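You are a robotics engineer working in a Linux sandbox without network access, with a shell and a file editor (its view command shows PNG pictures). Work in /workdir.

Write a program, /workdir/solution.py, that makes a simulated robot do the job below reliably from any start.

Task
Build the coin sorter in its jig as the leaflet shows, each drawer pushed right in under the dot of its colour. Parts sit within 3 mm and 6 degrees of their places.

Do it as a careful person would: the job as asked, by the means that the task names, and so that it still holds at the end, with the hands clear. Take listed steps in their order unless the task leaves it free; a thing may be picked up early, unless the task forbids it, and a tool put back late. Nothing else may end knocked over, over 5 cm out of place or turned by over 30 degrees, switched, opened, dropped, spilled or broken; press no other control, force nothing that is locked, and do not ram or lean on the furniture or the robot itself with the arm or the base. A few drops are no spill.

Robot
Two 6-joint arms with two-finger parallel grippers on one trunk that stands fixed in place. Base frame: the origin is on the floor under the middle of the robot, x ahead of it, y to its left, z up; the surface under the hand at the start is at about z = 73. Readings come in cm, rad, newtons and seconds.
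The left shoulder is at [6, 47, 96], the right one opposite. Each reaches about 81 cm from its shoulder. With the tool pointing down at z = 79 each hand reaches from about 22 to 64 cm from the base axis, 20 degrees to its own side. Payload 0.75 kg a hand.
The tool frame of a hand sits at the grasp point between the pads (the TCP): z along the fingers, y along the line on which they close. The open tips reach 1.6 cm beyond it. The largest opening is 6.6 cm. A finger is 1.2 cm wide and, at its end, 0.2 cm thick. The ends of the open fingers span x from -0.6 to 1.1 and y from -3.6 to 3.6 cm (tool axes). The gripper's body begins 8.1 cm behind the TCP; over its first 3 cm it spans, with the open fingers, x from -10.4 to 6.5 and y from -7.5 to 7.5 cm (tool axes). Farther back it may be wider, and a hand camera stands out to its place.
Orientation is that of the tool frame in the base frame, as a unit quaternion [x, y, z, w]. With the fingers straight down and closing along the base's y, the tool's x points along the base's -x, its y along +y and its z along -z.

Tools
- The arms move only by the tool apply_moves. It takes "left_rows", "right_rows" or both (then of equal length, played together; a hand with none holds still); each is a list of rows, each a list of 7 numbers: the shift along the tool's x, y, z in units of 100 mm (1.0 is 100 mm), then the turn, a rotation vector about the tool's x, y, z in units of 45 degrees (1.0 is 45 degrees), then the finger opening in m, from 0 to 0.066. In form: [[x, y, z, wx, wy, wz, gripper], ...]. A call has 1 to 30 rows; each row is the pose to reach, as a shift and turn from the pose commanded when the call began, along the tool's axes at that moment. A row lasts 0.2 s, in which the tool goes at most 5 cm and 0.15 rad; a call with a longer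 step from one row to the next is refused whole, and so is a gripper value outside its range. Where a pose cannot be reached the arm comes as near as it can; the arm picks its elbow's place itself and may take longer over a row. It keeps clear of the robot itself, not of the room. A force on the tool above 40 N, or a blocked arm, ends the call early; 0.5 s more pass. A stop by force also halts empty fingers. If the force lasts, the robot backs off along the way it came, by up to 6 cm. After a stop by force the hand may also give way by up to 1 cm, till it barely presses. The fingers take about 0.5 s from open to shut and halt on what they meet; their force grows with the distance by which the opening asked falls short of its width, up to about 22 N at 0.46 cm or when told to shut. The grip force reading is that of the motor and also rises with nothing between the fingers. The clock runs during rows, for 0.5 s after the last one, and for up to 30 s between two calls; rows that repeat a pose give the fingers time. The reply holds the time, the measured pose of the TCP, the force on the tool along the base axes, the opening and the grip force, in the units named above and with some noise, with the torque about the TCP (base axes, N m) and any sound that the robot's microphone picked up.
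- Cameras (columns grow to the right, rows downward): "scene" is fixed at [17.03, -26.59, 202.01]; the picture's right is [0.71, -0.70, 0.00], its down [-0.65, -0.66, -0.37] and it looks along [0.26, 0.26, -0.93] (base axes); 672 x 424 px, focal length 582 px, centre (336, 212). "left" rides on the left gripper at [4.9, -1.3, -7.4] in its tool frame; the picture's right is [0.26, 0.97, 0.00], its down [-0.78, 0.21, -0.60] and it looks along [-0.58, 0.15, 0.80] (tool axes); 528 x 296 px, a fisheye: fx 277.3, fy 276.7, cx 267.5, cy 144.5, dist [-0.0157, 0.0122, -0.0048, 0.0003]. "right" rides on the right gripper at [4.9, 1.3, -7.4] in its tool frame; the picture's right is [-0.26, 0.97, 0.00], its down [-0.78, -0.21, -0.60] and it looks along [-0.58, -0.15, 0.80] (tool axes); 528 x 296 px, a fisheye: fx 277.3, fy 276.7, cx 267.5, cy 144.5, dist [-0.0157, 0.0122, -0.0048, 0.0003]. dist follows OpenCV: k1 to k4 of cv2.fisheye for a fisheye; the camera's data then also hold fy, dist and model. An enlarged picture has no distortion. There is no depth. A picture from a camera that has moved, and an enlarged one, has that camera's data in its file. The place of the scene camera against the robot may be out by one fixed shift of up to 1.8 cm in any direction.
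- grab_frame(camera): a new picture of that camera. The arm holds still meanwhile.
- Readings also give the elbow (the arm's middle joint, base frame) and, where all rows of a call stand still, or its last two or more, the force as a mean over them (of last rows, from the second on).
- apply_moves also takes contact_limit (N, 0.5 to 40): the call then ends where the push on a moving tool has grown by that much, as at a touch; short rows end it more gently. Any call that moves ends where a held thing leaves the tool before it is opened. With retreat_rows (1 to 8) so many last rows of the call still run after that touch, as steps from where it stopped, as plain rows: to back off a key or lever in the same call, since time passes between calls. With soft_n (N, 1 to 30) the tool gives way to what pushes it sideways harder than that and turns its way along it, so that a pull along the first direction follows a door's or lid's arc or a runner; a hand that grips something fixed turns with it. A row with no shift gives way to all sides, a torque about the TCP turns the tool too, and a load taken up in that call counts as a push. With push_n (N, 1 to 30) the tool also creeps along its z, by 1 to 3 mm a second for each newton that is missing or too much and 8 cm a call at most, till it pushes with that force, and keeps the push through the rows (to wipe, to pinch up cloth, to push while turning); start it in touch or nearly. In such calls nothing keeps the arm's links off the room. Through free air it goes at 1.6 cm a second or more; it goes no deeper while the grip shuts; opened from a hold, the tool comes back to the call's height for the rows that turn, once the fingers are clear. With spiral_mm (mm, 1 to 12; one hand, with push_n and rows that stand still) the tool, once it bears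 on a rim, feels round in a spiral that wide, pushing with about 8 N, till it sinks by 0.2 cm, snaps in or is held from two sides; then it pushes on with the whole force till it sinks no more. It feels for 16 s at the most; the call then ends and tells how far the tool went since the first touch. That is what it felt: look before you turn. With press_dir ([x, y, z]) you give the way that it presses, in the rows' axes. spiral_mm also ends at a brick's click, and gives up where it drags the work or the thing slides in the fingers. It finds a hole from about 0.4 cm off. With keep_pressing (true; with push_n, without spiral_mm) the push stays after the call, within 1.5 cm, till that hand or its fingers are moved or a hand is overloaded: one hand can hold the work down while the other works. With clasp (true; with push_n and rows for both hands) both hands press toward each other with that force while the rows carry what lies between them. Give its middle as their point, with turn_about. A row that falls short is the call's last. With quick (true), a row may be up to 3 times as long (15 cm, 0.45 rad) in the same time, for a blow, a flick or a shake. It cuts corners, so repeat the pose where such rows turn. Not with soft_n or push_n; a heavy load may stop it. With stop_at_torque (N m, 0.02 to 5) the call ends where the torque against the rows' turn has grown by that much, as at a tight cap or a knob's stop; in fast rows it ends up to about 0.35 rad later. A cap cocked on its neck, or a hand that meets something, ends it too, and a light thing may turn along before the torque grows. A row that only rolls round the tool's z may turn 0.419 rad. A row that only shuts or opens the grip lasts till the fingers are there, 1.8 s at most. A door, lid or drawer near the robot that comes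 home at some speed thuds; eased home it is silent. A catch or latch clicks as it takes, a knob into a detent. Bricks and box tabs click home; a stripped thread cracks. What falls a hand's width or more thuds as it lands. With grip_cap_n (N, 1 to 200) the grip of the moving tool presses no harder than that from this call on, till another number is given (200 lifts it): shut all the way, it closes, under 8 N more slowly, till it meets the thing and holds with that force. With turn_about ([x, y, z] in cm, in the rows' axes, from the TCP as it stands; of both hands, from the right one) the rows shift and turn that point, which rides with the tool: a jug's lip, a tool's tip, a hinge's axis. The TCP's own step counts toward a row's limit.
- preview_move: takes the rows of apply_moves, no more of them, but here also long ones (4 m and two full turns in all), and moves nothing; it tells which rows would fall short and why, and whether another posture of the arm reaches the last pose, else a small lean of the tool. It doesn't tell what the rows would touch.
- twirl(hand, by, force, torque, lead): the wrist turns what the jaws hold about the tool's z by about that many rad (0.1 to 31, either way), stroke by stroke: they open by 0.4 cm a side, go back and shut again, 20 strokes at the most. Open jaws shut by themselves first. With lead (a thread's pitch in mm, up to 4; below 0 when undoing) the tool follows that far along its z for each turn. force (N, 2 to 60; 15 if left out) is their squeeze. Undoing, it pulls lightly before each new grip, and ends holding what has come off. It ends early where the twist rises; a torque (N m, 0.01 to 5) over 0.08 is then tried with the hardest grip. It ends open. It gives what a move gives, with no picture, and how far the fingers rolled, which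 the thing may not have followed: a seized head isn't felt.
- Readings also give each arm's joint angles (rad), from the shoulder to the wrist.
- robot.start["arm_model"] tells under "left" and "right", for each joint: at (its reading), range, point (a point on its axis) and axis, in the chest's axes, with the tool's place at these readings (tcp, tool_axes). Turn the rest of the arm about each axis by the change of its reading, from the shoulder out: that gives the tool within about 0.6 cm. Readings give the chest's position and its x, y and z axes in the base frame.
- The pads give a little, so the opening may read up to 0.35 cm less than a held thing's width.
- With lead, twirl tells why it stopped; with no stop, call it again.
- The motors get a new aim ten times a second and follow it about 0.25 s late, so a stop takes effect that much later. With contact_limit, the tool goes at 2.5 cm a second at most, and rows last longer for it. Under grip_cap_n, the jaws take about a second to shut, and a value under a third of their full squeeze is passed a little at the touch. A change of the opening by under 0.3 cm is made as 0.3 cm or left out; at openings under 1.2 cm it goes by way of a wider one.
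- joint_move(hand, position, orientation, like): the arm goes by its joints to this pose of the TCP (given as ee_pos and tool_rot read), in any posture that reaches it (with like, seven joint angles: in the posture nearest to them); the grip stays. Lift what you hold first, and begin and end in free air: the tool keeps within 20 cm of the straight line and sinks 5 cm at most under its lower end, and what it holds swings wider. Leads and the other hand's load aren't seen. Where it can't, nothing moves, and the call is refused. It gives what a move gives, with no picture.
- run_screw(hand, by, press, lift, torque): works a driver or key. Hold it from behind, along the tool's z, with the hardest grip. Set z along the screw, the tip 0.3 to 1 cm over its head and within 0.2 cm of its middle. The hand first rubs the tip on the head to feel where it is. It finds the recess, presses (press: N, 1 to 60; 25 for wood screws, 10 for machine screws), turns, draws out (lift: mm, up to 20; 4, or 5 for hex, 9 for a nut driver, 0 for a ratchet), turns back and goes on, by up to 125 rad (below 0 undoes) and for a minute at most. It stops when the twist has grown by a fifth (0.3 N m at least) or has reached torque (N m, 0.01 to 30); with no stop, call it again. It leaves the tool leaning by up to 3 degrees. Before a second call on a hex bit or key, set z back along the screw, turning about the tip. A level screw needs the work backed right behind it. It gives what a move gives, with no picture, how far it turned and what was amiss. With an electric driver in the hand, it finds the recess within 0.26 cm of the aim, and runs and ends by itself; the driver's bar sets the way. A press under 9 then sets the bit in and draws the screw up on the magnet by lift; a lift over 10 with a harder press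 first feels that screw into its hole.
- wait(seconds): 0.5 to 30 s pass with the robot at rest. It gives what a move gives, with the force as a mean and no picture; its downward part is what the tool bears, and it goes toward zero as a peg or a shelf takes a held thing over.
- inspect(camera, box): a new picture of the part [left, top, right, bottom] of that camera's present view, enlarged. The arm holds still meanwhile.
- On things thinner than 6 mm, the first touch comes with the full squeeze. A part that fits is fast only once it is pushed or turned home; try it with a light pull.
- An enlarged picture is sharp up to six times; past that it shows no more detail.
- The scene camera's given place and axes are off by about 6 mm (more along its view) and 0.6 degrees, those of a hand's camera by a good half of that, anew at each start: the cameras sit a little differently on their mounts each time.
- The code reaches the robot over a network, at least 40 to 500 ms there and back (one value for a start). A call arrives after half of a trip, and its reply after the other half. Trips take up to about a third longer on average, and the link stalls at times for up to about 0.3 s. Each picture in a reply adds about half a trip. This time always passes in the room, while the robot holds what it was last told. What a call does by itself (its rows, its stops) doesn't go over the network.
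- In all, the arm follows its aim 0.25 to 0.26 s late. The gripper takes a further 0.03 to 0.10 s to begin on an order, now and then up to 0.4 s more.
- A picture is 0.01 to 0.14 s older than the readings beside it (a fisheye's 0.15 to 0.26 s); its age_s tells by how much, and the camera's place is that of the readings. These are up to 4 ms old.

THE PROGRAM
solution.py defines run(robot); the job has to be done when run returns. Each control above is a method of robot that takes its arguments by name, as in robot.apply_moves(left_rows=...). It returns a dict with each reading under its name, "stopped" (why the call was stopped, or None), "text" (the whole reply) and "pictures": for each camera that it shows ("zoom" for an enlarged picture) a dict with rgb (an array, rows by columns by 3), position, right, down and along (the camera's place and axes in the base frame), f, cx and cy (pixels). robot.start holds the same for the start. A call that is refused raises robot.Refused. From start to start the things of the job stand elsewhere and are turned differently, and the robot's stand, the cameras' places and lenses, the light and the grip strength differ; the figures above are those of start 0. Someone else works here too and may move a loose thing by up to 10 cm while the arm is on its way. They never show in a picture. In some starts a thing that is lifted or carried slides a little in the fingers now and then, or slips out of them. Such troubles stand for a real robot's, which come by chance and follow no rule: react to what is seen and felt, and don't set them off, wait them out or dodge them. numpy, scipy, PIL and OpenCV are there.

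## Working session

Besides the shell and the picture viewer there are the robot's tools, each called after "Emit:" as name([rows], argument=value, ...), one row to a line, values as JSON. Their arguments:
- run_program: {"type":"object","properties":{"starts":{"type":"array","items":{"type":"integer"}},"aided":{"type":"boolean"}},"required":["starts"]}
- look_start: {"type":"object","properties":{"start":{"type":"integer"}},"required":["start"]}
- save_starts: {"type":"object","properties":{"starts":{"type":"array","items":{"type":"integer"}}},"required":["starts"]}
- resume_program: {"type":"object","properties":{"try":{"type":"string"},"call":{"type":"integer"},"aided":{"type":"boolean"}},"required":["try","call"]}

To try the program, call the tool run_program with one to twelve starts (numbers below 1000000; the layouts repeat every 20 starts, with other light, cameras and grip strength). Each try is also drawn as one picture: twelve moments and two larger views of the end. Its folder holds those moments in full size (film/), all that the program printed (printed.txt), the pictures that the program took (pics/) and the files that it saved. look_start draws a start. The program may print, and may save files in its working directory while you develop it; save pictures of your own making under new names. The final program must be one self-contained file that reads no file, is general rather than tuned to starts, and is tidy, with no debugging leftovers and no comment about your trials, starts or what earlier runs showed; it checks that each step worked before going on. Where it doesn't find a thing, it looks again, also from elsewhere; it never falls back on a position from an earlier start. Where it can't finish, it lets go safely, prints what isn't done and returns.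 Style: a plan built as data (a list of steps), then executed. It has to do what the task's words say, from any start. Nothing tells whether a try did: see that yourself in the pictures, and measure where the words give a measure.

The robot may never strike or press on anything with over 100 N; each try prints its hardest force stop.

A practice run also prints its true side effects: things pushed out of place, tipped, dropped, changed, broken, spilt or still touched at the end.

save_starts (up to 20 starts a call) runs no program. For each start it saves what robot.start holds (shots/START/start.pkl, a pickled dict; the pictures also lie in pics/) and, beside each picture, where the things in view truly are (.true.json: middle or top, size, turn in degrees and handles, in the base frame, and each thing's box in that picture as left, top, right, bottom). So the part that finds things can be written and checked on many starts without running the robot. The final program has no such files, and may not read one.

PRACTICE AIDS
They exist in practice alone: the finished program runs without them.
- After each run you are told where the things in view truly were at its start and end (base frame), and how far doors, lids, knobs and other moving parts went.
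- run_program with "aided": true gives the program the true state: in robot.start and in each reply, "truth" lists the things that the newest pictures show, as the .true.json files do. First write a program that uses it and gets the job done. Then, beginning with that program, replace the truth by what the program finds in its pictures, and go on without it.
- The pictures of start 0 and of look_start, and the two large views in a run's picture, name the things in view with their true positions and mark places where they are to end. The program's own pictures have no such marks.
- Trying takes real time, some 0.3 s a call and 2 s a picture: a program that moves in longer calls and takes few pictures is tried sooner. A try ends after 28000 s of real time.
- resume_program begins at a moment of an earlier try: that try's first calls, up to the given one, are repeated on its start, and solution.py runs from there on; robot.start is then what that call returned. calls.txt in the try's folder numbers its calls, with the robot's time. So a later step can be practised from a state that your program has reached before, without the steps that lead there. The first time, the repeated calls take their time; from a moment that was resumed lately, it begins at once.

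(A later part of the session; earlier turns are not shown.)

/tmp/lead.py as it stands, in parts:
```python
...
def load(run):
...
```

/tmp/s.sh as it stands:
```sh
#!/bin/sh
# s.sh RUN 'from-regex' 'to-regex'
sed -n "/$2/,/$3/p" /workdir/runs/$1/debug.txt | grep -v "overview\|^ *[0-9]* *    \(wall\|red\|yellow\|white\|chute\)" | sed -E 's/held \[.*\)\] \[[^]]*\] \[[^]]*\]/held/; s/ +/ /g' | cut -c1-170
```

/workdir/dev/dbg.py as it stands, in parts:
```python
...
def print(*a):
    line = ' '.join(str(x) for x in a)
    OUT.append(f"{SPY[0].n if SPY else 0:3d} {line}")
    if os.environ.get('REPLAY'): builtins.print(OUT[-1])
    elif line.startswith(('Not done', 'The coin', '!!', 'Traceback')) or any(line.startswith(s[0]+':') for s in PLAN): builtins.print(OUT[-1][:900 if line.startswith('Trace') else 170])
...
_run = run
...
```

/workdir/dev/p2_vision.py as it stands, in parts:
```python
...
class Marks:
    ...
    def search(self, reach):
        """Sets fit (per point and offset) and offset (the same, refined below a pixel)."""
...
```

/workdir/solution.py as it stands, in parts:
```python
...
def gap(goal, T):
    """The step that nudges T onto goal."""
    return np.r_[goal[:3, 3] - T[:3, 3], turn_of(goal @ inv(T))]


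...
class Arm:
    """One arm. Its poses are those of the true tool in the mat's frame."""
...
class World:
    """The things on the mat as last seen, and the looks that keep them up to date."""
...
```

View /tmp/m.png

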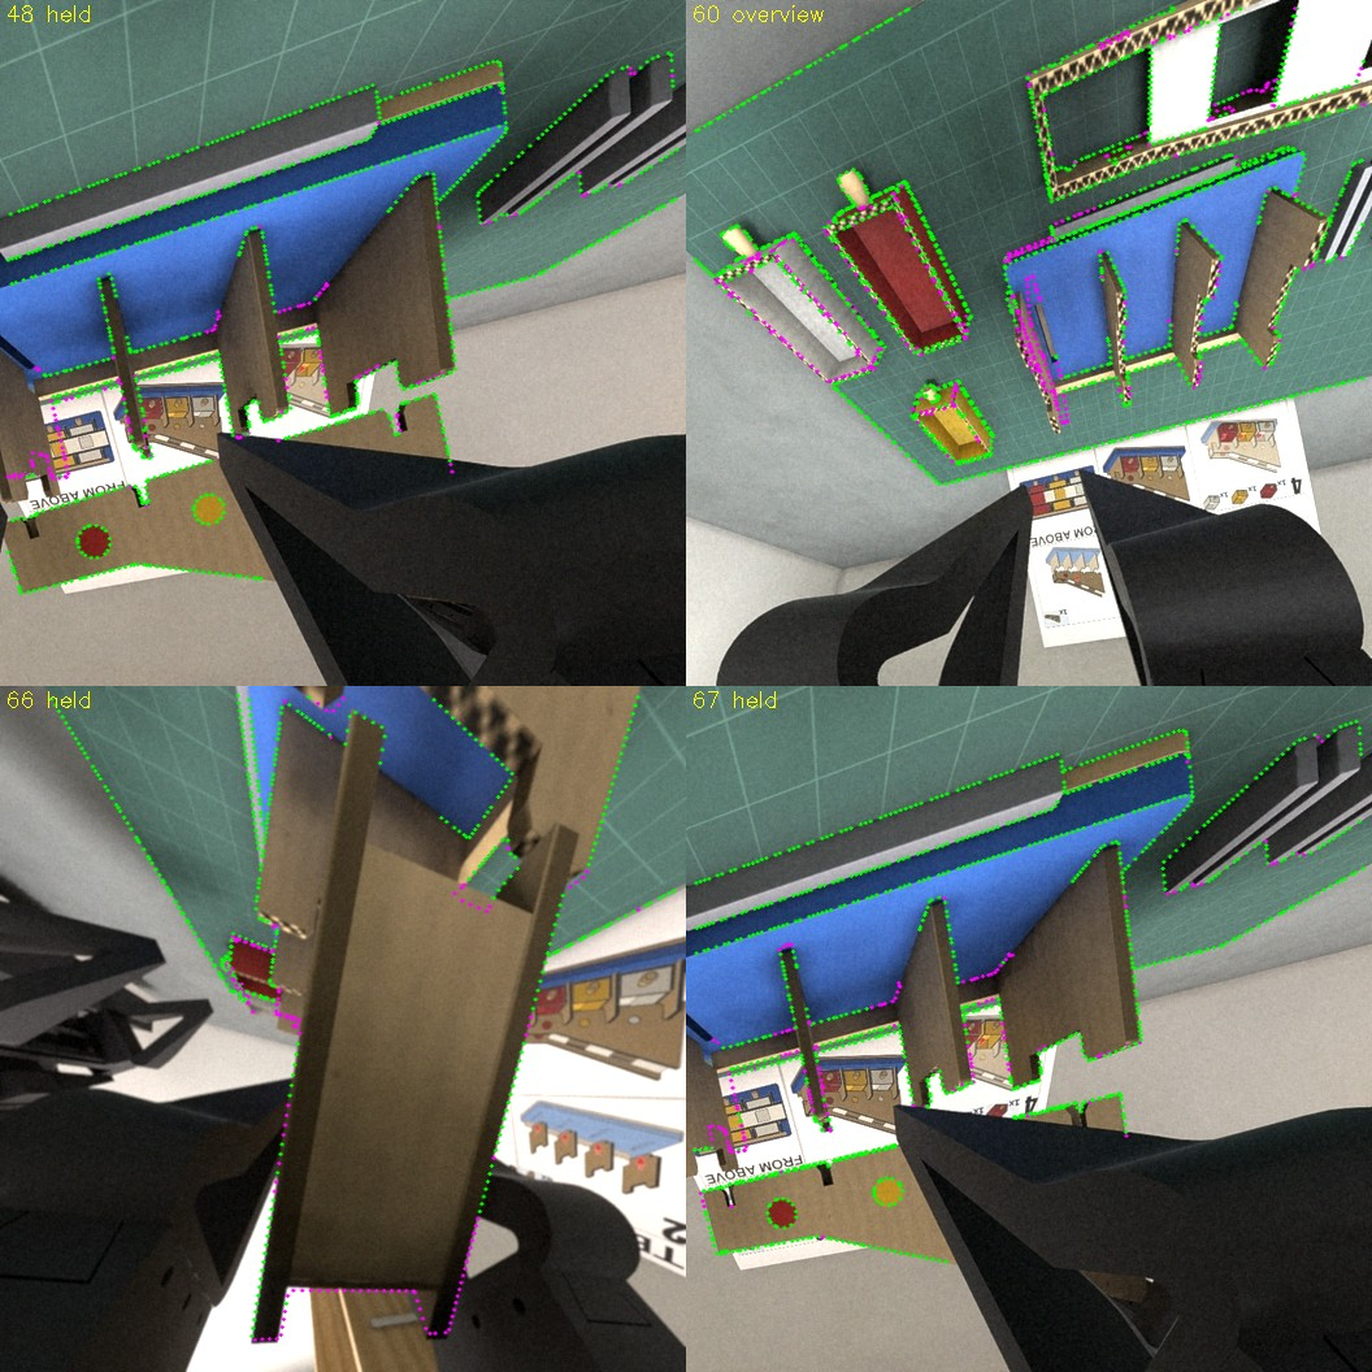

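```bash
cd /workdir/runs; python3 - <<'E'
import pickle, numpy as np, glob
np.set_printoptions(precision=3, suppress=True, linewidth=200)
start, log = pickle.load(open('028_start49/log.pkl','rb'))
for i in list(range(136,147))+list(range(186,191)):
    n,kw,o=log[i]
    if n=='apply_moves': print(i+1,n,len(kw.get('left_rows',[])), np.array(o.get('left_ee_pos',[0])), np.array(o.get('left_joint angles',[0])), o.get('left_wrist_force'))
E
for r in 026_* 027_* 028_*; do echo "$r $(sed -n '/STEP set the chute/,/RESULT chute 0/p' $r/debug.txt | grep ' down \|RESULT' | sed -E 's/ +/ /g; s/^[0-9]+ //; s/^down \[([^]]*)\].*/(\1)/; s/RESULT chute 0/=>/' | tr '\n' ' ')"; done
```

```text
137 apply_moves 11 [64.28 31.56 85.57] [-0.023  1.058  0.     0.819  1.018  1.393 -1.901] [2.1, 0.5, 3.0]
138 apply_moves 6 [64.24 31.54 85.29] [-0.023  1.059  0.     0.827  1.018  1.388 -1.908] [0.3, -0.6, 1.1]
140 apply_moves 2 [64.44 30.58 84.49] [-0.003  1.079  0.     0.812  1.021  1.367 -1.913] [-12.5, 0.7, 1.7]
141 apply_moves 2 [64.75 30.85 84.33] [-0.009  1.096  0.     0.784  1.019  1.372 -1.915] [-13.2, -1.2, 2.7]
142 apply_moves 2 [64.77 30.84 84.69] [-0.009  1.096  0.     0.775  1.019  1.382 -1.897] [2.0, -1.2, -2.5]
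143 apply_moves 2 [64.56 30.81 84.27] [-0.009  1.098  0.     0.785  1.019  1.381 -1.904] [14.5, 1.1, -3.0]
144 apply_moves 9 [64.94 23.05 81.4 ] [ 0.124  1.176  0.     0.724  1.054  1.239 -1.887] [-14.8, 2.9, 6.9]
145 apply_moves 2 [64.52 23.   80.32] [ 0.127  1.182  0.     0.75   1.059  1.229 -1.902] [-7.4, 1.2, 7.7]
146 apply_moves 2 [64.68 22.92 80.88] [ 0.127  1.178  0.     0.74   1.061  1.236 -1.897] [-30.0, 3.0, 11.1]
147 apply_moves 6 [64.7  22.92 80.93] [ 0.127  1.178  0.     0.738  1.061  1.236 -1.897] [-28.5, 2.3, 10.4]
187 apply_moves 6 [64.37 31.96 85.56] [-0.026  1.047  0.     0.834  1.009  1.379 -1.908] [-11.9, -0.8, 0.7]
189 apply_moves 3 [64.66 30.64 84.41] [-0.005  1.103  0.     0.764  1.012  1.388 -1.902] [-13.7, 0.4, 1.5]
190 apply_moves 9 [64.99 23.   82.48] [ 0.124  1.171  0.     0.703  1.051  1.265 -1.878] [-26.4, 4.2, 9.9]
191 apply_moves 6 [65.03 22.98 82.52] [ 0.124  1.171  0.     0.702  1.052  1.265 -1.878] [-25.8, 4.2, 9.4]
026_start30 (-0.17 0.08 1.54) (0.01 0.11 1.02) (-0.02 0.03 0.22) (-0.01 -0.09 0.04) ( 0.02 -0.05 0.04) => [-0.02 -0.05 0.1 ] [-0.05 -0.27 -0.05] 
026_start31 (-0.14 0.1 1.66) (-0.09 0.16 1.03) (-0.24 0.12 0.16) (-0.12 0.06 0. ) (-0.11 0.02 0.01) => [-0.14 -0.05 0.12] [-0.67 0.51 0.24] 
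026_start32 (-0.27 0.07 1.75) (-0.21 0.15 1.11) (-0.07 0.13 0.47) (-0.14 0.06 -0.04) (-0.13 0.01 -0.08) => [-0.11 -0.04 0.07] [-0.31 0.52 0.26] 
026_start33 (-0.08 0.02 2.09) (-0.13 0.05 1.2 ) (-0.17 0.06 0.43) (-0.06 -0.11 0. ) (-0.05 -0.05 0.01) => [-0.08 -0.03 0.06] [-0.03 0.15 -0.1 ] 
026_start34 (-0.08 -0.03 2.01) (-0.11 0.05 1.32) (-0.15 0.07 0.43) (-0.06 -0.01 -0.05) (-0.03 -0.01 -0.06) => [-0.12 0.01 0.06] [0.15 0.72 0.04] 
026_start36 (-0.04 0.07 1.8 ) (-0.04 0.18 1. ) (-0.11 0.12 0.31) (-0.07 0.05 -0.04) (-0.06 -0.06 0.02) => [-0.12 -0.05 0.13] [-0.2 0.15 -0.33] 
026_start37 (-0.05 -0.02 1.88) (-0.14 -0. 1.16) (-0.07 -0.03 0.37) (-0.05 -0.09 -0.05) (-0.01 -0.07 -0.04) => [ 0.01 -0.02 0.07] [ 0.06 -0.16 0.03] 
026_start38 (-0.2 -0.03 1.67) (-0.16 0.1 0.93) (-0.07 0.13 0.46) ( 0.01 -0.01 0. ) (-0. -0. -0.03) => [-0.05 -0. 0.04] [-0.09 0.39 -0.15] 
026_start39 (-0.24 0.06 1.66) (-0.3 -0.01 1.11) (0.06 0.08 0.44) (-0.01 -0.01 0.02) ( 0.01 -0.06 0.03) => [-0.04 -0.01 0.06] [-0.07 0.24 0.22] 
026_start40 (-0.04 -0.01 1.9 ) (-0.12 0.02 1.13) (-0.12 0.02 0.4 ) (-0.04 -0.05 0. ) (-0.03 -0.03 -0. ) => [-0.08 -0.03 0.05] [-0.01 0.32 -0.3 ] 
026_start43 (0.02 0.05 1.99) (-0.01 0.03 1.27) (0.03 0.01 0.54) (-0.01 -0.12 0.02) (-0. -0.13 0.02) => [-0.11 -0.07 0.11] [-0.27 -0.15 -0.73] 
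026_start95 (-0.09 -0.15 2.31) (-0.03 -0.02 1.1 ) (-0.01 -0.04 0.63) (-0.02 -0.09 0.02) ( 0.04 -0.11 0.09) => [-0.04 -0.06 0.22] [-0.28 0. -0.08] 
027_start41 (-0.38 0.31 1.37) (-0.38 0.33 0.87) (-0.42 0.28 0.14) (-0.27 0.15 -0.03) (-0.2 0.06 -0.02) => [-0.28 -0.02 0.07] [-0.35 0.33 -1.29] 
027_start45 (-0.2 -0.01 1.64) (-0.04 0.08 1.39) (-0.19 0.08 0.1 ) (-0.05 -0.05 0.04) (-0. -0.06 0.02) => [-0.12 -0.05 0.07] [-0.16 0.3 -0.24] 
028_start115 (-0.38 0.12 1.52) (-0.35 0.01 1.4 ) (-0.37 -0.04 0.68) (-0.29 -0.17 0.63) (-0.28 -0.2 0.62) => [-0.19 -0.46 0.94] [-3.95 -1.05 -0.37] 
028_start42 (-0.11 -0.01 1.76) (0.01 0.09 1.14) (-0.01 0.11 0.24) ( 0.02 -0.07 0.04) ( 0.01 -0.12 0.06) => [-0.04 -0.05 0.11] [-0.35 0.05 0.07] 
028_start44 (-0.22 0.25 1.75) (-0.2 0.25 1.17) (-0.22 0.02 0.78) (-0.13 -0.12 0.71) => [ 0.07 -0.31 1.04] [-3.46 -1.32 0.91] 
028_start46 (-0.1 0.06 1.92) (-0.19 0.1 1.11) (-0.18 0.03 0.34) (-0.13 -0.03 0. ) (-0.07 -0.02 0.04) => [-0.11 -0.03 0.13] [-0.02 0.15 -0.54] 
028_start47 (-0.17 0.07 1.53) (-0.09 0.02 1.11) (-0.2 0.16 0.1 ) (-0.09 0.03 -0.06) (-0.03 -0.01 -0.03) => [-0.15 -0.02 0.1 ] [-0.18 0.16 -0.2 ] 
028_start48 (-0.11 0.06 1.78) (-0.14 0.05 1.06) (-0.13 0.09 0.19) (-0.06 -0.03 0.02) (-0.02 -0.04 0.04) => [-0.04 -0.04 0.09] [-0.18 -0.17 0.23] 
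028_start49 set the chute into the notches: the left hand came down on something set the chute into the notches: the left hand came down on something set the chute into the notches: the left hand came down on something set the chute into the notches: the left hand came down on something set the chute into the notches: the left hand came down on something 
028_start50 (-0.19 0.16 1.65) (-0.35 0.3 0.6 ) (-0.21 0.13 0.03) (-0.06 -0.06 -0.04) (-0.04 -0.09 -0.02) => [-0.04 -0.04 0.09] [-0.25 -0.46 0.41] 
028_start51 (-0.32 0.07 1.8 ) (-0.19 0.2 1.31) (-0.16 0.18 0.41) (-0.08 0.1 0.04) (-0.03 0.03 0.01) => [-0.05 0.01 0.04] [-0.06 0.64 0.21] 
028_start52 (-0.03 -0.03 2. ) (-0.11 -0.01 1.1 ) (-0.1 -0.03 0.58) ( 0.06 -0.08 0.01) ( 0.01 -0.02 -0.01) => [-0.15 -0.01 0.07] [-0.1 0.95 0.05] 
028_start53 (-0.17 0.13 1.78) (-0. 0.15 1.17) (-0.08 -0.05 0.76) (-0.07 -0.1 -0. ) (-0.07 -0.11 0. ) => [-0.02 -0.08 0.15] [-0.61 -0.2 0.47] 
028_start54 (-0.3 0.11 1.43) (-0.16 0.08 0.98) (-0.24 0.12 0.23) (-0.1 0.07 0. ) (-0.1 0.05 0.01) => [-0.11 0.02 0.02] [-0.02 1. 0.37] 
```

```bash
cat /tmp/lead2.py; cat /tmp/sim.py | head -40
```

```text
import sys; sys.path.insert(0,'/tmp')
from lead import *
run, side, a, b = sys.argv[1], sys.argv[2], int(sys.argv[3]), int(sys.argv[4])
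for n,js,bf,af,read,cmd,f,w in load(run)[side]:
    if a<=n<=b: print(n, len(js)-1, 'daim', (js[-1]-js[0])*1000, 'dq', (af-bf)*1000, 'lead', (js[-1]-af)*1000, 'cmd-read', (cmd[:3,3]-read[:3,3])*10, 'f', f)
import pickle,numpy as np,sys,time
sys.path.insert(0,'/workdir')
from solution import *
import builtins; print=builtins.print
class R: pass
def make(n,y0,built=True):
    r=R(); r.start=pickle.load(open(f'/workdir/shots/{n}/start.pkl','rb'))
    b=Builder(r); w=b.world
    for a in w.arms: a.base=pose((-54,-y0,-75))
    for k,wall in enumerate(w.walls):
        w.fixtures.append(Body('rack',RACK,pose((-2,16+4.2*k,0))))
        wall.T=wall.seat=w.plinth.T@pose((0,SLOTS[k],.7))
    w.chute.T=w.plinth.T@pose(Z*6) if built else pose((11,18.5,0))
    for c,p in ((RED,(-7.5,-17.5)),(YELLOW,(5.45,-22)),(WHITE,(-7.5,-26.5))): w.drawers[c].T=pose((*p,0))
    return b,w
```

```bash
cat /tmp/lead.py; cat > /tmp/lead3.py <<'E'
import sys; sys.path.insert(0,'/tmp')
from lead import *
import glob, os
np.set_printoptions(precision=1, suppress=True, linewidth=200)
out={}
for run in sorted(glob.glob('/workdir/runs/02[678]_*')):
    run=os.path.basename(run)
    out[run]=load(run)
pickle.dump(out,open('/tmp/leads.pkl','wb'))
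E
cd /workdir; time python3 /tmp/lead3.py
```

```text
import sys, pickle, numpy as np
sys.path.insert(0,'/workdir')
import solution as S
from solution import *
from builtins import print
np.set_printoptions(precision=1, suppress=True, linewidth=200)
def load(run):
    start, LOG = pickle.load(open(f'/workdir/runs/{run}/log.pkl','rb'))
    out = {}
    class R: pass
    R.start = start
    for side in ('left','right'):
        arm = Arm(R, side); cmd = arm.chain.forward(arm.joints+arm.lead)[0]; aim = arm.joints+arm.lead
        rows=[]
        for n,(name,kw,o) in enumerate(LOG,1):
            r = kw.get(side+'_rows')
            if not r: continue
            js=[]
            for row in r:
                T = cmd @ pose(np.array(row[:3])*10, np.array(row[3:6])*45*DEG)
                a = arm.chain.solve(T, js[-1] if js else aim)
                js.append(a if a is not None else (js[-1] if js else aim))
            cmd = T; before = arm.joints.copy(); arm.note(o)
            js = np.array([aim]+js); aim = js[-1]
            rows.append((n, js, before, arm.joints.copy(), arm.read.copy(), cmd.copy(), arm.force.copy(), o[side+'_width']))
        out[side]=rows
    return out
if __name__=='__main__':
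  for run in sys.argv[1:]:
    out = load(run)
    for side, rows in out.items():
        txt=[]
        for j in range(6):
            res={1:[], -1:[]}
            for n,js,b,a,read,cmd,f,w in rows:
                d = np.diff(js[:,j]); d=d[abs(d)>1e-4]
                if len(d)<2: continue
                s=np.sign(d[-1])
                if np.sign(d[-2])==s and (a[j]-b[j])*s>0.02 and (np.sign(d)==s).all(): res[int(s)].append((js[-1,j]-a[j])*1000)
            txt.append(' '.join(f"{np.median(res[s]):5.1f}±{np.std(res[s]):3.1f}" if res[s] else '   --    ' for s in (-1,1)))
        print(run[-7:], side[0], ' | '.join(txt))
real	1m15.931s
user	1m14.049s
sys	0m1.386s
```

```bash
cat > /tmp/lead4.py <<'E'
import pickle, numpy as np, sys
sys.path.insert(0,'/workdir')
np.set_printoptions(precision=1, suppress=True, linewidth=220)
D=pickle.load(open('/tmp/leads.pkl','rb'))
for run,out in D.items():
    for side,rows in out.items():
        txt=[]
        sh=np.array([6,47*(1 if side=='left' else -1)])
        for j in range(6):
            prev=None; W=[]
            for n,js,b,a,read,cmd,f,w in rows:
                d=np.diff(js[:,j]); d=d[abs(d)>1e-4]
                if not len(d): continue
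                s=np.sign(d[-1]); mono=(np.sign(d)==s).all()
                followed=(a[j]-b[j])*s>0.003
                lead=js[-1,j]-a[j]; reach=np.linalg.norm(read[:2,3]-sh)
                if followed and mono and prev and prev[0]==-s and abs(a-prev[2]).max()<0.12:
                    W.append((lead-prev[1])*s/((0.00066*reach) if j==1 else [.005,0,.01,.004,.004,.004][j]))
                if followed: prev=(s,lead,a)
                elif abs(a[j]-b[j])>0.003: prev=None
            W=np.array(W)
            txt.append(f"{np.median(W):4.2f}±{1.48*np.median(abs(W-np.median(W))):4.2f}({len(W):2d})" if len(W) else '      --     ')
        print(run[4:].ljust(9), side[0], ' | '.join(txt))
E
python3 /tmp/lead4.py
```

```text
start30   l 0.98±0.76( 5) | 1.01±0.11(19) | 1.02±0.47(23) | 0.72±2.01(24) | 1.00±0.98(10) | 1.12±1.30(19)
start30   r 1.11±0.72(16) | 1.16±0.20(12) | 1.34±0.48(20) | 0.89±1.96(16) | 0.55±1.79(11) | 1.06±2.58(19)
start31   l 0.56±0.09( 7) | 1.14±0.10(16) | 1.50±0.30(16) | 0.25±1.85(26) | 0.36±0.86( 9) | -0.61±1.26(17)
start31   r 1.06±0.54( 8) | 1.16±0.15(10) | 1.22±0.29(17) | 0.52±1.03(12) | 1.13±1.20(10) | 0.66±2.14(19)
start32   l 0.46±0.42( 6) | 1.16±0.12(13) | 1.18±0.46(15) | 0.69±1.64(18) | 0.81±0.85( 8) | 0.63±1.80(15)
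start32   r 0.62±0.30(17) | 1.14±0.08( 7) | 1.32±0.53(25) | -0.35±1.52(24) | 0.38±0.66(16) | -0.41±1.70(28)
start33   l 0.98±0.19( 4) | 1.06±0.12(14) | 1.54±0.32(11) | 0.27±1.04(12) | -0.25±0.81( 6) | 0.52±0.80( 6)
start33   r 1.51±0.68(14) | 1.17±0.03(11) | 0.97±0.38(22) | 0.92±1.46(15) | 0.72±0.91(14) | 0.82±1.26(18)
start34   l 0.88±1.04( 6) | 1.08±0.08(15) | 1.46±0.61(13) | 0.01±1.52(19) | 0.86±0.64( 7) | 0.01±1.16(21)
start34   r 1.11±0.79(12) | 0.99±0.07(12) | 1.33±0.65(19) | 0.80±0.91(14) | 1.23±0.93(13) | 1.21±1.17(16)
start36   l 0.94±0.17( 5) | 1.13±0.06(15) | 1.54±0.42(15) | 0.24±1.83(19) | 0.88±1.22(15) | 0.30±1.08(22)
start36   r 0.91±0.46(14) | 1.03±0.05(10) | 1.36±0.55(15) | -0.92±1.21(13) | 0.54±0.93(15) | -0.38±1.57(16)
start37   l 0.71±0.34(12) | 1.09±0.13(16) | 1.44±0.38(20) | 0.21±1.54(18) | -0.17±0.94( 6) | 0.17±0.87(12)
start37   r 0.79±0.24( 9) | 1.05±0.05(13) | 1.20±0.26(20) | -0.40±1.75(20) | 0.99±0.79(10) | 0.72±1.89(21)
start38   l 0.62±0.28(11) | 1.09±0.11(12) | 1.39±0.41(12) | 0.42±1.24(16) | 0.12±0.79(12) | 0.47±2.12(15)
start38   r 1.16±0.53(16) | 1.14±0.19( 7) | 1.41±0.53(16) | -0.71±2.27(19) | 1.24±0.34(10) | -0.01±2.07(24)
start39   l 0.59±0.51(13) | 1.10±0.17(17) | 1.09±0.45(18) | 1.27±1.45(13) | 0.05±0.99( 7) | 0.76±1.99(10)
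start39   r 1.55±0.57(10) | 1.12±0.13(10) | 1.09±0.38(19) | -0.31±1.81(10) | 0.83±0.71(18) | 0.33±0.80(14)
start40   l 0.79±0.38( 8) | 1.02±0.11(12) | 1.41±0.16(12) | -0.14±2.21(12) | 0.03±0.50( 4) | 0.49±1.39(10)
start40   r 1.53±0.49(15) | 1.15±0.12(11) | 0.88±0.47(22) | 0.58±2.39(15) | 1.31±1.49(14) | 0.55±1.28(17)
start43   l 0.60±0.34( 9) | 1.12±0.06( 9) | 1.49±0.31(12) | 0.54±2.17(12) | 0.94±1.42( 6) | 0.94±2.09( 6)
start43   r 1.10±0.65(15) | 1.14±0.06(11) | 1.35±0.42(21) | 0.36±1.11(16) | 1.39±0.71(13) | -0.44±2.31(22)
start95   l 0.66±0.13( 6) | 1.07±0.13(10) | 1.10±0.30(13) | -0.20±0.91(14) | 1.55±0.85(11) | 0.30±0.98(14)
start95   r 0.96±0.59(29) | 1.19±0.19( 7) | 1.32±0.28(20) | 0.94±2.27(20) | 1.17±1.14(20) | 1.09±1.33(23)
start41   l 1.39±0.92(15) | 1.18±0.11(15) | 1.22±0.44(18) | 0.39±0.98(20) | 0.44±0.77(16) | 0.59±1.46(16)
start41   r 0.84±0.86(17) | 1.11±0.10(14) | 1.25±0.51(25) | -0.43±1.25(21) | 1.28±1.04(14) | 0.36±1.89(23)
start45   l 0.91±0.58( 7) | 1.06±0.07( 9) | 1.02±0.44(14) | 1.46±1.15(13) | 1.38±0.74(13) | 0.44±1.99(13)
start45   r 1.11±0.66(26) | 1.21±0.21(15) | 1.15±0.56(31) | -0.58±1.66(23) | 0.46±1.02(28) | -0.26±2.35(21)
start115  l 0.69±0.18(10) | 1.20±0.13(26) | 0.92±0.70(29) | 0.73±1.41(29) | 0.86±1.25(22) | 0.92±1.75(26)
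start115  r 1.18±0.49(14) | 1.20±0.16( 9) | 1.41±0.25(20) | 0.40±1.70(21) | 0.86±0.94(18) | 0.32±2.20(19)
start42   l 0.69±0.56( 5) | 1.08±0.12(17) | 1.51±0.32(13) | 0.88±1.42(17) | 0.81±1.34(11) | 1.19±2.20(13)
start42   r 1.10±0.39(12) | 1.10±0.12(12) | 1.14±0.49(25) | 0.46±1.85(22) | 1.16±0.78(13) | -0.11±2.65(23)
start44   l 0.82±0.68( 4) | 1.00±0.09(13) | 1.06±0.62(15) | -0.76±2.13(11) | 1.64±1.22( 6) | 0.23±2.15(16)
start44   r 1.27±0.96( 8) | 0.99±0.09(18) | 1.31±0.36(20) | -0.22±1.32(18) | 0.70±0.55(12) | -0.28±1.88(23)
start46   l 0.62±0.63(12) | 1.07±0.03(13) | 1.36±0.54(16) | 0.58±1.59(22) | 0.95±0.88( 8) | 1.44±3.15(15)
start46   r 1.09±0.82(13) | 1.02±0.11(10) | 1.28±0.52(17) | 0.23±1.11(15) | 0.99±1.09(15) | 0.10±1.43(22)
start47   l 0.35±0.00( 1) | 1.01±0.04(14) | 1.50±0.62(16) | -0.37±1.83(16) | 0.56±1.23( 7) | -1.39±1.82(16)
start47   r 1.11±0.51(18) | 1.13±0.04(11) | 1.09±0.41(28) | 0.16±1.31(25) | 1.48±1.24(18) | 0.28±1.20(31)
start48   l 0.99±0.51(11) | 1.08±0.16(10) | 1.30±0.32(10) | 0.26±2.32(13) | -0.42±0.59( 7) | 0.28±0.89(10)
start48   r 1.00±0.44(11) | 1.05±0.07(12) | 1.00±0.41(19) | 1.30±0.99(19) | 1.38±0.92(12) | 0.47±1.74(19)
start49   l 0.83±0.24(11) | 1.04±0.18(17) | 0.99±0.60(21) | 0.61±1.11(13) | 1.23±1.00(11) | 0.87±0.74(14)
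start49   r 0.61±0.39( 4) | 1.11±0.17( 2) | 1.44±0.17( 4) | -1.32±1.88( 2) | 0.56±0.47( 5) | -0.08±0.56( 4)
start50   l 1.51±0.86( 7) | 1.03±0.12(14) | 1.11±0.60(17) | 0.54±2.02(10) | 1.04±0.84( 8) | 0.25±1.40(10)
start50   r 1.19±0.51(17) | 1.07±0.08(12) | 1.08±0.53(19) | 0.20±1.07( 7) | 0.72±0.38(12) | 0.65±0.75(13)
start51   l 0.65±0.86(16) | 1.10±0.15(16) | 1.30±0.70(18) | -0.30±1.83(19) | 1.13±0.73(13) | 0.05±1.52(25)
start51   r 0.93±0.53(15) | 1.05±0.09(12) | 1.21±0.29(21) | 0.18±1.27(10) | 0.40±0.69(15) | 0.95±1.14(21)
start52   l 1.05±0.66(12) | 1.08±0.15(16) | 1.00±0.77(17) | 0.19±1.51(20) | 0.85±0.71(14) | 0.95±1.93(18)
start52   r 1.14±0.92(25) | 1.20±0.14(16) | 1.43±0.42(31) | 0.17±2.12(33) | 1.13±0.91(23) | 0.09±1.99(44)
start53   l 0.78±0.25( 8) | 1.02±0.07(13) | 1.33±0.46(11) | -0.57±4.34(12) | 0.41±1.40(12) | 0.05±1.42(14)
start53   r 1.09±0.65(11) | 1.16±0.18(17) | 0.99±0.55(24) | 0.17±1.44(21) | 0.43±0.89(15) | 0.42±0.80(29)
start54   l 0.71±0.25(15) | 1.04±0.04(15) | 1.37±0.36(13) | -0.60±1.04(12) | 1.17±0.66( 7) | -0.22±1.11(13)
start54   r 1.18±0.52(12) | 1.07±0.08(11) | 1.22±0.67(14) | 1.60±2.96( 9) | 0.35±1.34( 7) | 0.26±2.17(14)
```

```bash
cd /workdir/dev; cat replay.py; mkdir -p bak028; cp p*.py dbg.py ../solution.py bak028/; cat > /tmp/stat1.py <<'E'
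import sys, os, pickle, io, contextlib, numpy as np
os.environ['REPLAY']='1'
sys.path.insert(0,'/workdir/dev/bak028')
import solution as S
from solution import *
import builtins
S.print=lambda *a: None
S.show=lambda *a,**k: None
run=sys.argv[1]
start,log=pickle.load(open(f'/workdir/runs/{run}/log.pkl','rb'))
class R:
    class Refused(Exception): pass
    def __init__(s): s.start=start; s.n=0
    def __getattr__(s,name):
        def call(**kw):
            n,k,o=log[s.n]; s.n+=1
            assert n==name,(s.n,n,name)
            return o
        return call
r=R(); F=[]; C=[]
f0=Arm.follow
def follow(self,way,push=None):
    try: f0(self,way,push)
    finally:
        if push is None:
            rr=self.read[:3,3]-self.chain.shoulder; rad=norm(rr[:2])
            F.append((r.n,self.force[2],self.force[2]-rr[2]*(self.force[:2]@rr[:2])/rad**2,rad))
Arm.follow=follow
def check(world,views,tag):
    for k,part in enumerate(world.parts):
        if part.seat is not None:
            fit=world.measure(part,views,0.2,2); off=gap(part.T,part.seat); part.T=part.seat
            C.append((r.n,tag,part.name,round(float(part.seat[1,3]),1),fit.count,fit.share,off))
m0=World.measure
def measure(self,part,views,*a,**k):
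    fit=m0(self,part,views,*a,**k)
    if part is self.chute and len(views)==2 and a[:2]==(0.2,2) and part.seat is None:
        check(self,views,'chute%.0f'%(part.T[2,3]-6))
    return fit
World.measure=measure
S._run(r)
pickle.dump((F,C),open(f'/tmp/stat_{run}.pkl','wb'))
builtins.print(run,r.n,len(log))
E
cd /tmp; ls /workdir/runs | grep ^028 | timeout 560 xargs -P2 -n1 python3 /tmp/stat1.py 2>&1 | tail -20
```

```text
"""python3 replay.py RUN: runs solution.py against the logged replies (in /tmp/replay)"""
import sys, os, pickle, glob
sys.path.insert(0,'/workdir')
os.environ['REPLAY']='1'
import solution
class Replay:
    replay=1
    class Refused(Exception): pass
    def __init__(s, run): s.start, s.log = pickle.load(open(glob.glob(f'/workdir/runs/{run}*/log.pkl')[0],'rb')); s.k=0
    def __getattr__(s, name):
        def call(**kw):
            if s.k>=len(s.log) or s.log[s.k][0]!=name: print('REPLAY ENDS at',s.k); raise SystemExit
            s.k+=1; return s.log[s.k-1][2]
        return call
if __name__=='__main__':
    os.makedirs('/tmp/replay',exist_ok=True); os.chdir('/tmp/replay')
    solution.run(Replay(sys.argv[1]))
028_start42 297 297
028_start44 296 296
028_start115 535 535
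028_start46 293 293
028_start47 323 323
028_start48 273 273
028_start49 241 241
```

```bash
cd /tmp; python3 - <<'E'
import pickle,glob,numpy as np
np.set_printoptions(precision=2,suppress=True,linewidth=200)
for f in sorted(glob.glob('/tmp/stat_028*.pkl')):
    F,C=pickle.load(open(f,'rb')); F=np.array(F)
    print(f[-12:-4],'fz max',F[:,1].max(),'equiv max %.1f'%F[:,2].max(), 'p95 %.1f'%np.percentile(F[:,2],95))
    for n in sorted(set(c[0] for c in C))[:(9 if '115' in f else 5)]:
        cs=[c for c in C if c[0]==n]
        print('   ',n,cs[0][1].ljust(7),' | '.join(f"{c[3]:4}: {c[4]:3d} {c[5]:.0%} {abs(c[6][:3]).max():.2f} {np.linalg.norm(c[6][3:])*57.3:.1f}" for c in cs))
E
```

```text
start115 fz max 5.3 equiv max 4.5 p95 3.3
    189 chute8  -8.7:  46 75% 0.04 0.9 |  8.7: 119 88% 0.05 0.4 |  2.9: 119 83% 0.02 0.4 | -2.9:  56 75% 0.07 1.3
    192 chute4  -8.7:  52 84% 0.02 0.4 |  8.7: 178 88% 0.03 0.4 |  2.9: 108 83% 0.03 0.3 | -2.9:  54 74% 0.05 0.5
    202 chute1  -8.7:  18 86% 0.06 2.9 |  8.7:  85 73% 0.20 5.9 |  2.9:  44 79% 0.09 3.8 | -2.9:  43 93% 0.11 3.2
    205 chute4  -8.7:  15 29% 0.43 3.9 |  8.7: 161 83% 0.03 0.4 |  2.9: 107 88% 0.02 0.5 | -2.9:  58 82% 0.02 0.4
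    214 chute2  -8.7:   9 25% 0.46 4.7 |  8.7:  82 62% 0.12 2.2 |  2.9:  62 86% 0.03 1.1 | -2.9:  46 81% 0.09 1.0
    217 chute4  -8.7:  14 29% 0.40 3.4 |  8.7: 167 82% 0.06 0.6 |  2.9: 106 84% 0.04 0.1 | -2.9:  59 84% 0.04 0.6
    228 chute1  -8.7:   6 21% 0.46 4.7 |  8.7:  56 48% 0.29 8.1 |  2.9:  48 77% 0.19 3.8 | -2.9:  43 83% 0.08 0.3
    231 chute4  -8.7:  16 36% 0.45 3.8 |  8.7: 167 84% 0.06 0.7 |  2.9:  95 83% 0.02 0.5 | -2.9:  60 83% 0.04 0.5
    268 chute8  -8.7:  19 33% 0.46 4.1 |  8.7: 109 89% 0.03 0.7 |  2.9: 109 87% 0.02 0.5 | -2.9:  70 88% 0.07 0.6
_start42 fz max 4.4 equiv max 4.0 p95 3.2
    165 chute9  -8.7:  52 85% 0.04 0.3 |  8.7:  96 84% 0.04 0.7 |  2.9:  77 64% 0.05 0.6 | -2.9:  76 86% 0.02 0.3
    168 chute4  -8.7:  52 91% 0.03 0.2 |  8.7: 165 86% 0.03 0.3 |  2.9:  78 63% 0.04 0.5 | -2.9:  72 89% 0.04 0.2
    178 chute0  -8.7:  12 75% 0.04 0.7 |  8.7:  97 78% 0.03 0.6 |  2.9:  49 91% 0.06 0.6 | -2.9:  44 92% 0.09 0.8
    183 chute0  -8.7:  39 93% 0.04 0.7 |  8.7: 108 84% 0.02 0.3 |  2.9:  39 87% 0.05 0.7 | -2.9:  37 90% 0.08 0.4
_start44 fz max 4.7 equiv max 3.7 p95 3.3
    156 chute9   8.7: 112 78% 0.04 0.6 |  2.9: 101 78% 0.03 0.3 | -8.7:  60 82% 0.04 0.3 | -2.9:  72 84% 0.03 0.2
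    159 chute4   8.7: 177 84% 0.04 0.5 |  2.9:  98 80% 0.03 0.3 | -8.7:  64 93% 0.05 0.5 | -2.9:  65 89% 0.05 0.4
    166 chute1   8.7:  83 74% 0.25 5.4 |  2.9:  54 76% 0.09 3.6 | -8.7:  19 95% 0.15 1.9 | -2.9:  46 81% 0.15 5.8
    169 chute4   8.7: 153 81% 0.04 0.4 |  2.9:  79 76% 0.03 0.5 | -8.7:  59 95% 0.03 0.6 | -2.9:  65 88% 0.04 0.4
    178 chute0   8.7: 109 79% 0.06 0.9 |  2.9:  44 81% 0.06 0.7 | -8.7:  11 79% 0.03 0.8 | -2.9:  42 95% 0.06 0.9
_start46 fz max 5.5 equiv max 4.3 p95 3.5
    164 chute8  -8.7:  40 61% 0.16 1.5 |  8.7: 149 94% 0.03 0.4 |  2.9: 115 83% 0.01 0.2 | -2.9:  74 80% 0.03 0.3
    167 chute4  -8.7:  37 63% 0.14 1.3 |  8.7: 191 90% 0.02 0.2 |  2.9:  95 81% 0.03 0.3 | -2.9:  63 80% 0.08 0.7
    177 chute0  -8.7:  10 77% 0.03 0.2 |  8.7: 120 83% 0.02 0.2 |  2.9:  40 91% 0.18 1.6 | -2.9:  47 100% 0.05 0.7
    182 chute0  -8.7:  39 98% 0.05 0.6 |  8.7: 124 90% 0.03 0.3 |  2.9:  37 90% 0.07 0.5 | -2.9:  34 89% 0.03 0.5
_start47 fz max 5.0 equiv max 4.3 p95 3.4
    187 chute9  -8.7:  53 74% 0.02 0.1 |  8.7: 115 91% 0.03 0.5 |  2.9: 100 83% 0.03 0.5 | -2.9:  72 83% 0.03 0.5
    190 chute4  -8.7:  51 75% 0.08 0.5 |  8.7: 170 90% 0.02 0.4 |  2.9:  94 72% 0.06 0.5 | -2.9:  63 82% 0.03 0.4
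    200 chute0  -8.7:   8 53% 0.10 0.5 |  8.7: 102 80% 0.02 0.2 |  2.9:  46 88% 0.07 0.3 | -2.9:  48 98% 0.05 0.7
    205 chute0  -8.7:  39 93% 0.04 0.3 |  8.7: 118 89% 0.01 0.2 |  2.9:  40 82% 0.04 0.5 | -2.9:  39 89% 0.06 0.3
_start48 fz max 4.6 equiv max 4.0 p95 3.0
    150 chute8  -8.7:  54 84% 0.02 0.6 |  8.7: 123 87% 0.07 0.6 |  2.9:  92 68% 0.03 0.3 | -2.9:  73 83% 0.05 0.4
    153 chute4  -8.7:  68 92% 0.03 0.6 |  8.7: 161 83% 0.05 0.6 |  2.9:  81 70% 0.02 0.3 | -2.9:  65 81% 0.04 0.5
    161 chute0  -8.7:   9 60% 0.05 0.4 |  8.7: 111 80% 0.03 0.7 |  2.9:  37 86% 0.08 0.6 | -2.9:  43 93% 0.05 0.8
    166 chute0  -8.7:  40 100% 0.04 0.5 |  8.7: 115 86% 0.07 0.5 |  2.9:  34 87% 0.05 0.7 | -2.9:  29 85% 0.06 0.7
_start49 fz max 11.1 equiv max 7.0 p95 3.5
```

```bash
cd /workdir/runs; grep -l "DIP" */debug.txt | wc -l; grep -H "DIP" */debug.txt | head; grep -H "slipped\|thud\|left the tool" */debug.txt */printed.txt | head; ls | wc -l; du -sh .; df -h . | tail -1; for r in 026_* 027_* 028_*; do grep "held" $r/debug.txt | python3 -c "
import sys,re,numpy as np
out=[]
for l in sys.stdin:
    m=re.search(r'(\d+) points, (\d+)% slid \[([^]]*)\] \[([^]]*)\]',l)
    t=np.array(m[3].split(),float); r=np.array(m[4].split(),float)
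    if np.linalg.norm(t)>0.75 or np.linalg.norm(r)>4.5: out.append(f'{l.split()[0]}:{m[2]}% {np.linalg.norm(t):.1f}cm {np.linalg.norm(r):.0f}d')
print('$r',' | '.join(out[:6]))"; done
```

```text
2
023_start25/debug.txt:229 !! DIP right 0.1 0.0
026_start95/debug.txt:309 !! DIP right 0.0 0.0
017_start8/debug.txt:219 !! apply_moves None | right joints allow a turn about the tool's z of: [2.967, -2.967] / heard: thud / stops so far: 1, the hardest at 40 N
024_start25/debug.txt: 32 !! apply_moves None | right joints allow a turn about the tool's z of: [3.665, -2.269] / heard: thud
024_start28/debug.txt: 32 !! apply_moves None | right joints allow a turn about the tool's z of: [3.491, -2.443] / heard: thud
017_start8/printed.txt:219 !! apply_moves None | right joints allow a turn about the tool's z of: [2.967, -2.967] / heard: thud / stops so far: 1, the hardest at 40 N
024_start25/printed.txt: 32 !! apply_moves None | right joints allow a turn about the tool's z of: [3.665, -2.269] / heard: thud
024_start28/printed.txt: 32 !! apply_moves None | right joints allow a turn about the tool's z of: [3.491, -2.443] / heard: thud
88
5.5G	.
/dev/vda        252G  7.0G   75G   9% /
026_start30 
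026_start31 
026_start32 
026_start33 
026_start34 
026_start36 55:75% 0.8cm 0d
026_start37 
026_start38 
026_start39 
026_start40 
026_start43 50:86% 0.4cm 5d
026_start95 206:68% 0.4cm 5d
027_start41 
027_start45 
028_start115 184:49% 0.8cm 7d | 263:45% 1.1cm 5d | 271:80% 1.0cm 7d | 279:38% 0.8cm 6d | 292:39% 0.6cm 6d | 344:50% 0.8cm 6d
028_start42 
028_start44 
028_start46 
028_start47 
028_start48 
028_start49 
028_start50 
028_start51 
028_start52 54:83% 0.1cm 5d
028_start53 
028_start54 
```

```bash
cd /workdir/runs; /tmp/s.sh 028_start52 "STEP push in the red" "STEP push in the yellow" | head -42; /tmp/s.sh 028_start53 "STEP push in the yellow" "inmost" | cut -c1-230
```

```text
178 STEP push in the red drawer
181 take red drawer right 0 487 points, 64% 201 points, 93% [-0. 0.06 0.05] [0.02 0.01 0.07] [v41]
190 grip 4.94 [-0.08 0.16 -0.06] [-0.09 -0.24 0.28]
193 held 222 points, 84% slid [0.09 0.04 0.19] [ 0.21 -0.16 -0.78] at [-12.29 -6.42 3.85] [0.03 2.41 7.38] [v42]
193 inmost 10.894353789695366 [1.19]
198 hover [-5.18 0.28 0.75] [0.11 2.49 7.65] [ 1.3 2.9 -4.7]
199 stage -4.3 [-4.49 0.33 0.8 ] [-0.42 3. 8.18] [-4.2 -7.7 2.9]
200 stage -4.25 [-4.5 -0.32 0.28] [-0.98 3.09 8.3 ] [0.3 3.5 0.9]
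201 stage -3.45 [-4.26 -0.21 0.13] [-0.74 3.58 5.95] [-11.1 -9.1 4.3]
201 !! drawer blocked 0 [-4.26 -0.21 0.13]
205 held 341 points, 77% slid [-0.1 -0.08 0.11] [-0.61 -0.96 -1.54] at [-12.31 -6.41 2.27] [-1.78 2.71 4.89] [v43] [v44]
205 inmost 11.139073907487884 [1.07]
208 hover [-5.31 0.38 0.62] [0.05 3.21 7.71] [ 0.6 -1.4 1. ]
209 stage -4.3 [-4.36 -0.08 0.56] [-0.67 2.94 8.03] [-4.3 -7.2 2.7]
210 stage -4.25 [-4.49 -0.47 0.16] [-1.08 3.24 8.12] [-0.5 2.5 1. ]
211 stage -3.45 [-3.79 -0.33 0.38] [-0.59 3.26 6.35] [-4.9 -4.3 2.9]
211 !! drawer blocked 1 [-3.79 -0.33 0.38]
214 held 347 points, 75% slid [ 0.04 0.03 -0.03] [ 0.54 -0.33 0.19] at [-12.08 -6.64 2.24] [-0.23 3.14 6.71] [v45] [v46]
214 inmost 10.967630225854805 [1.14]
217 hover [-5.33 0.35 0.47] [-0.3 3.07 8.07] [ 2.9 4.6 -4.9]
218 stage -4.3 [-4.17 0.22 0.67] [-0.32 2.81 7.94] [-5.1 -6.5 2.9]
219 stage -4.25 [-4.15 -0.29 0.43] [-0.69 2.85 7.89] [ 3.6 8.8 -5.5]
220 stage -3.45 [-3.43 -0.22 0.51] [-0.35 3.28 6.21] [-5.2 -6.9 2.3]
221 stage -2.9 [-2.83 -0.17 0.5 ] [-0.16 2.94 2.01] [-3.8 -9.5 2.5]
222 stage -2.6 [-2.73 -0.09 0.19] [ 0.06 3.02 -0.11] [-3.7 -7.3 3. ]
223 stage -1.4 [-1.12 -0.13 0.14] [-0.25 2.91 -0.1 ] [-5.9 -7.6 3.7]
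224 stage 0 [ 0.19 -0.18 0.11] [-0.14 2.89 0.08] [-5.3 -7.2 3.1]
225 held 208 points, 89% slid [ 0.03 0.08 -0.05] [ 0.36 -0.02 0.45] at [-4.77 -6.03 2.05] [0.25 2.64 0.5 ] [v47]
232 front 537 points, 74% 153 points, 80% [-3.73 -0.15 -0. ] [0.03 0.02 1.19] [v48]
239 push [-3.77 -0.02 0.77] [-7.5 -7.8 3.9]
240 push [-3.72 0.02 0.77] [-8.9 -8.6 3.7]
243 front 378 points, 80% 66 points, 55% [ 0.37 -0.2 0. ] [ 0. 0.02 -0.64] [v49]
243 STEP push in the yellow drawer
206 STEP push in the yellow drawer
209 take yellow drawer right 3 372 points, 82% 271 points, 91% [-0.02 -0.01 0.02] [ 0.04 -0.01 0.16] [v46]
213 grip 0.0 [-0.18 -0. -0.05] [-0.14 -0.31 0.18]
215 push in the yellow drawer: the fingers missed the yellow drawer
230 SURVEY [('yellow drawer', '[ 1.12 -14.24 -0. ] [ 0.06 0.11 -8.68]'), ('white drawer', '[ -7.48 -26.51 0.04] [ 0.18 -0.72 -0.09]')] [v47] [v48] [v49] [v50]
232 take yellow drawer right 3 535 points, 73% 353 points, 99% [-0.05 -0.03 -0.11] [-0.12 -0.28 0.04] [v51]
237 grip 0.23 [ 0.16 -0.05 0.06] [-0.16 0.2 0.57]
239 held 184 points, 80% slid [ 0.03 -0.06 -0.03] [-0.05 -0.27 -0.76] at [ 1.19 -14.4 2.38] [-0.33 -0.13 -9.8 ] [v52]
249 take yellow drawer right 0 607 points, 76% 221 points, 93% [ 0.03 -0.02 0.02] [-0.03 0.02 0.04] [v53]
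252 grip 4.95 [-0.02 0.07 0.13] [-0.27 -0.09 0.32]
255 held 194 points, 85% slid [0.1 0.03 0.09] [-0.03 -0.5 -0.68] at [-12.23 -0.6 3.55] [-0.37 2.05 7.07] [v54]
255 inmost 5.981131793879904 [1.1]
```

```bash
cd /workdir/runs; cat 026_*/debug.txt 027_*/debug.txt 028_*/debug.txt | grep " stage " | python3 -c "
import sys,re,numpy as np,collections
np.set_printoptions(precision=2,suppress=True)
D=collections.defaultdict(list)
for l in sys.stdin:
    m=re.search(r'stage (\S+) \[([^]]*)\] \[([^]]*)\]',l)
    t=np.array(m[2].split(),float); r=np.array(m[3].split(),float)
    s=np.sign(r[2]) if abs(r[2])>1 else 1
    D[m[1]].append([t[0],t[1]*s,t[2],r[2]*s,s])
for k,v in D.items():
    v=np.array(v)
    for s in (1,-1):
        w=v[v[:,4]==s][:,:4]
        if len(w): print(k,s,len(w),'mean',w.mean(0),'sd',w.std(0),'min',w.min(0),'max',w.max(0))
"
```

```text
-4.3 1 76 mean [-4.26  0.26  0.6   7.95] sd [0.09 0.13 0.19 0.14] min [-4.51 -0.08  0.15  7.61] max [-4.07  0.56  1.11  8.25]
-4.3 -1 1 mean [-4.31  0.26  0.7   8.17] sd [0. 0. 0. 0.] min [-4.31  0.26  0.7   8.17] max [-4.31  0.26  0.7   8.17]
-4.25 1 76 mean [-4.18 -0.28  0.3   8.  ] sd [0.12 0.09 0.18 0.25] min [-4.5  -0.48 -0.08  7.49] max [-3.93  0.    0.8   8.73]
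-4.25 -1 1 mean [-4.16 -0.26  0.33  8.52] sd [0. 0. 0. 0.] min [-4.16 -0.26  0.33  8.52] max [-4.16 -0.26  0.33  8.52]
-3.45 1 76 mean [-3.45 -0.21  0.4   6.07] sd [0.16 0.07 0.2  0.21] min [-4.26 -0.34 -0.06  5.69] max [-3.2  -0.08  1.    6.58]
-3.45 -1 1 mean [-3.35 -0.16  0.58  6.32] sd [0. 0. 0. 0.] min [-3.35 -0.16  0.58  6.32] max [-3.35 -0.16  0.58  6.32]
-2.9 1 74 mean [-2.82 -0.01  0.41  2.09] sd [0.09 0.1  0.2  0.2 ] min [-3.01 -0.29 -0.02  1.58] max [-2.63  0.24  0.98  2.47]
-2.9 -1 1 mean [-2.76  0.06  0.47  2.48] sd [0. 0. 0. 0.] min [-2.76  0.06  0.47  2.48] max [-2.76  0.06  0.47  2.48]
-2.6 1 95 mean [-2.6   0.04  0.17  0.09] sd [0.09 0.11 0.16 0.23] min [-2.81 -0.3  -0.18 -0.76] max [-2.4   0.28  0.75  0.62]
-1.4 1 75 mean [-1.28 -0.07  0.11 -0.12] sd [0.07 0.08 0.08 0.22] min [-1.51 -0.27 -0.13 -0.66] max [-1.12  0.09  0.27  0.59]
0 1 75 mean [ 0.1  -0.06  0.1  -0.14] sd [0.08 0.09 0.08 0.23] min [-0.06 -0.26 -0.11 -0.56] max [0.26 0.19 0.24 0.64]
```

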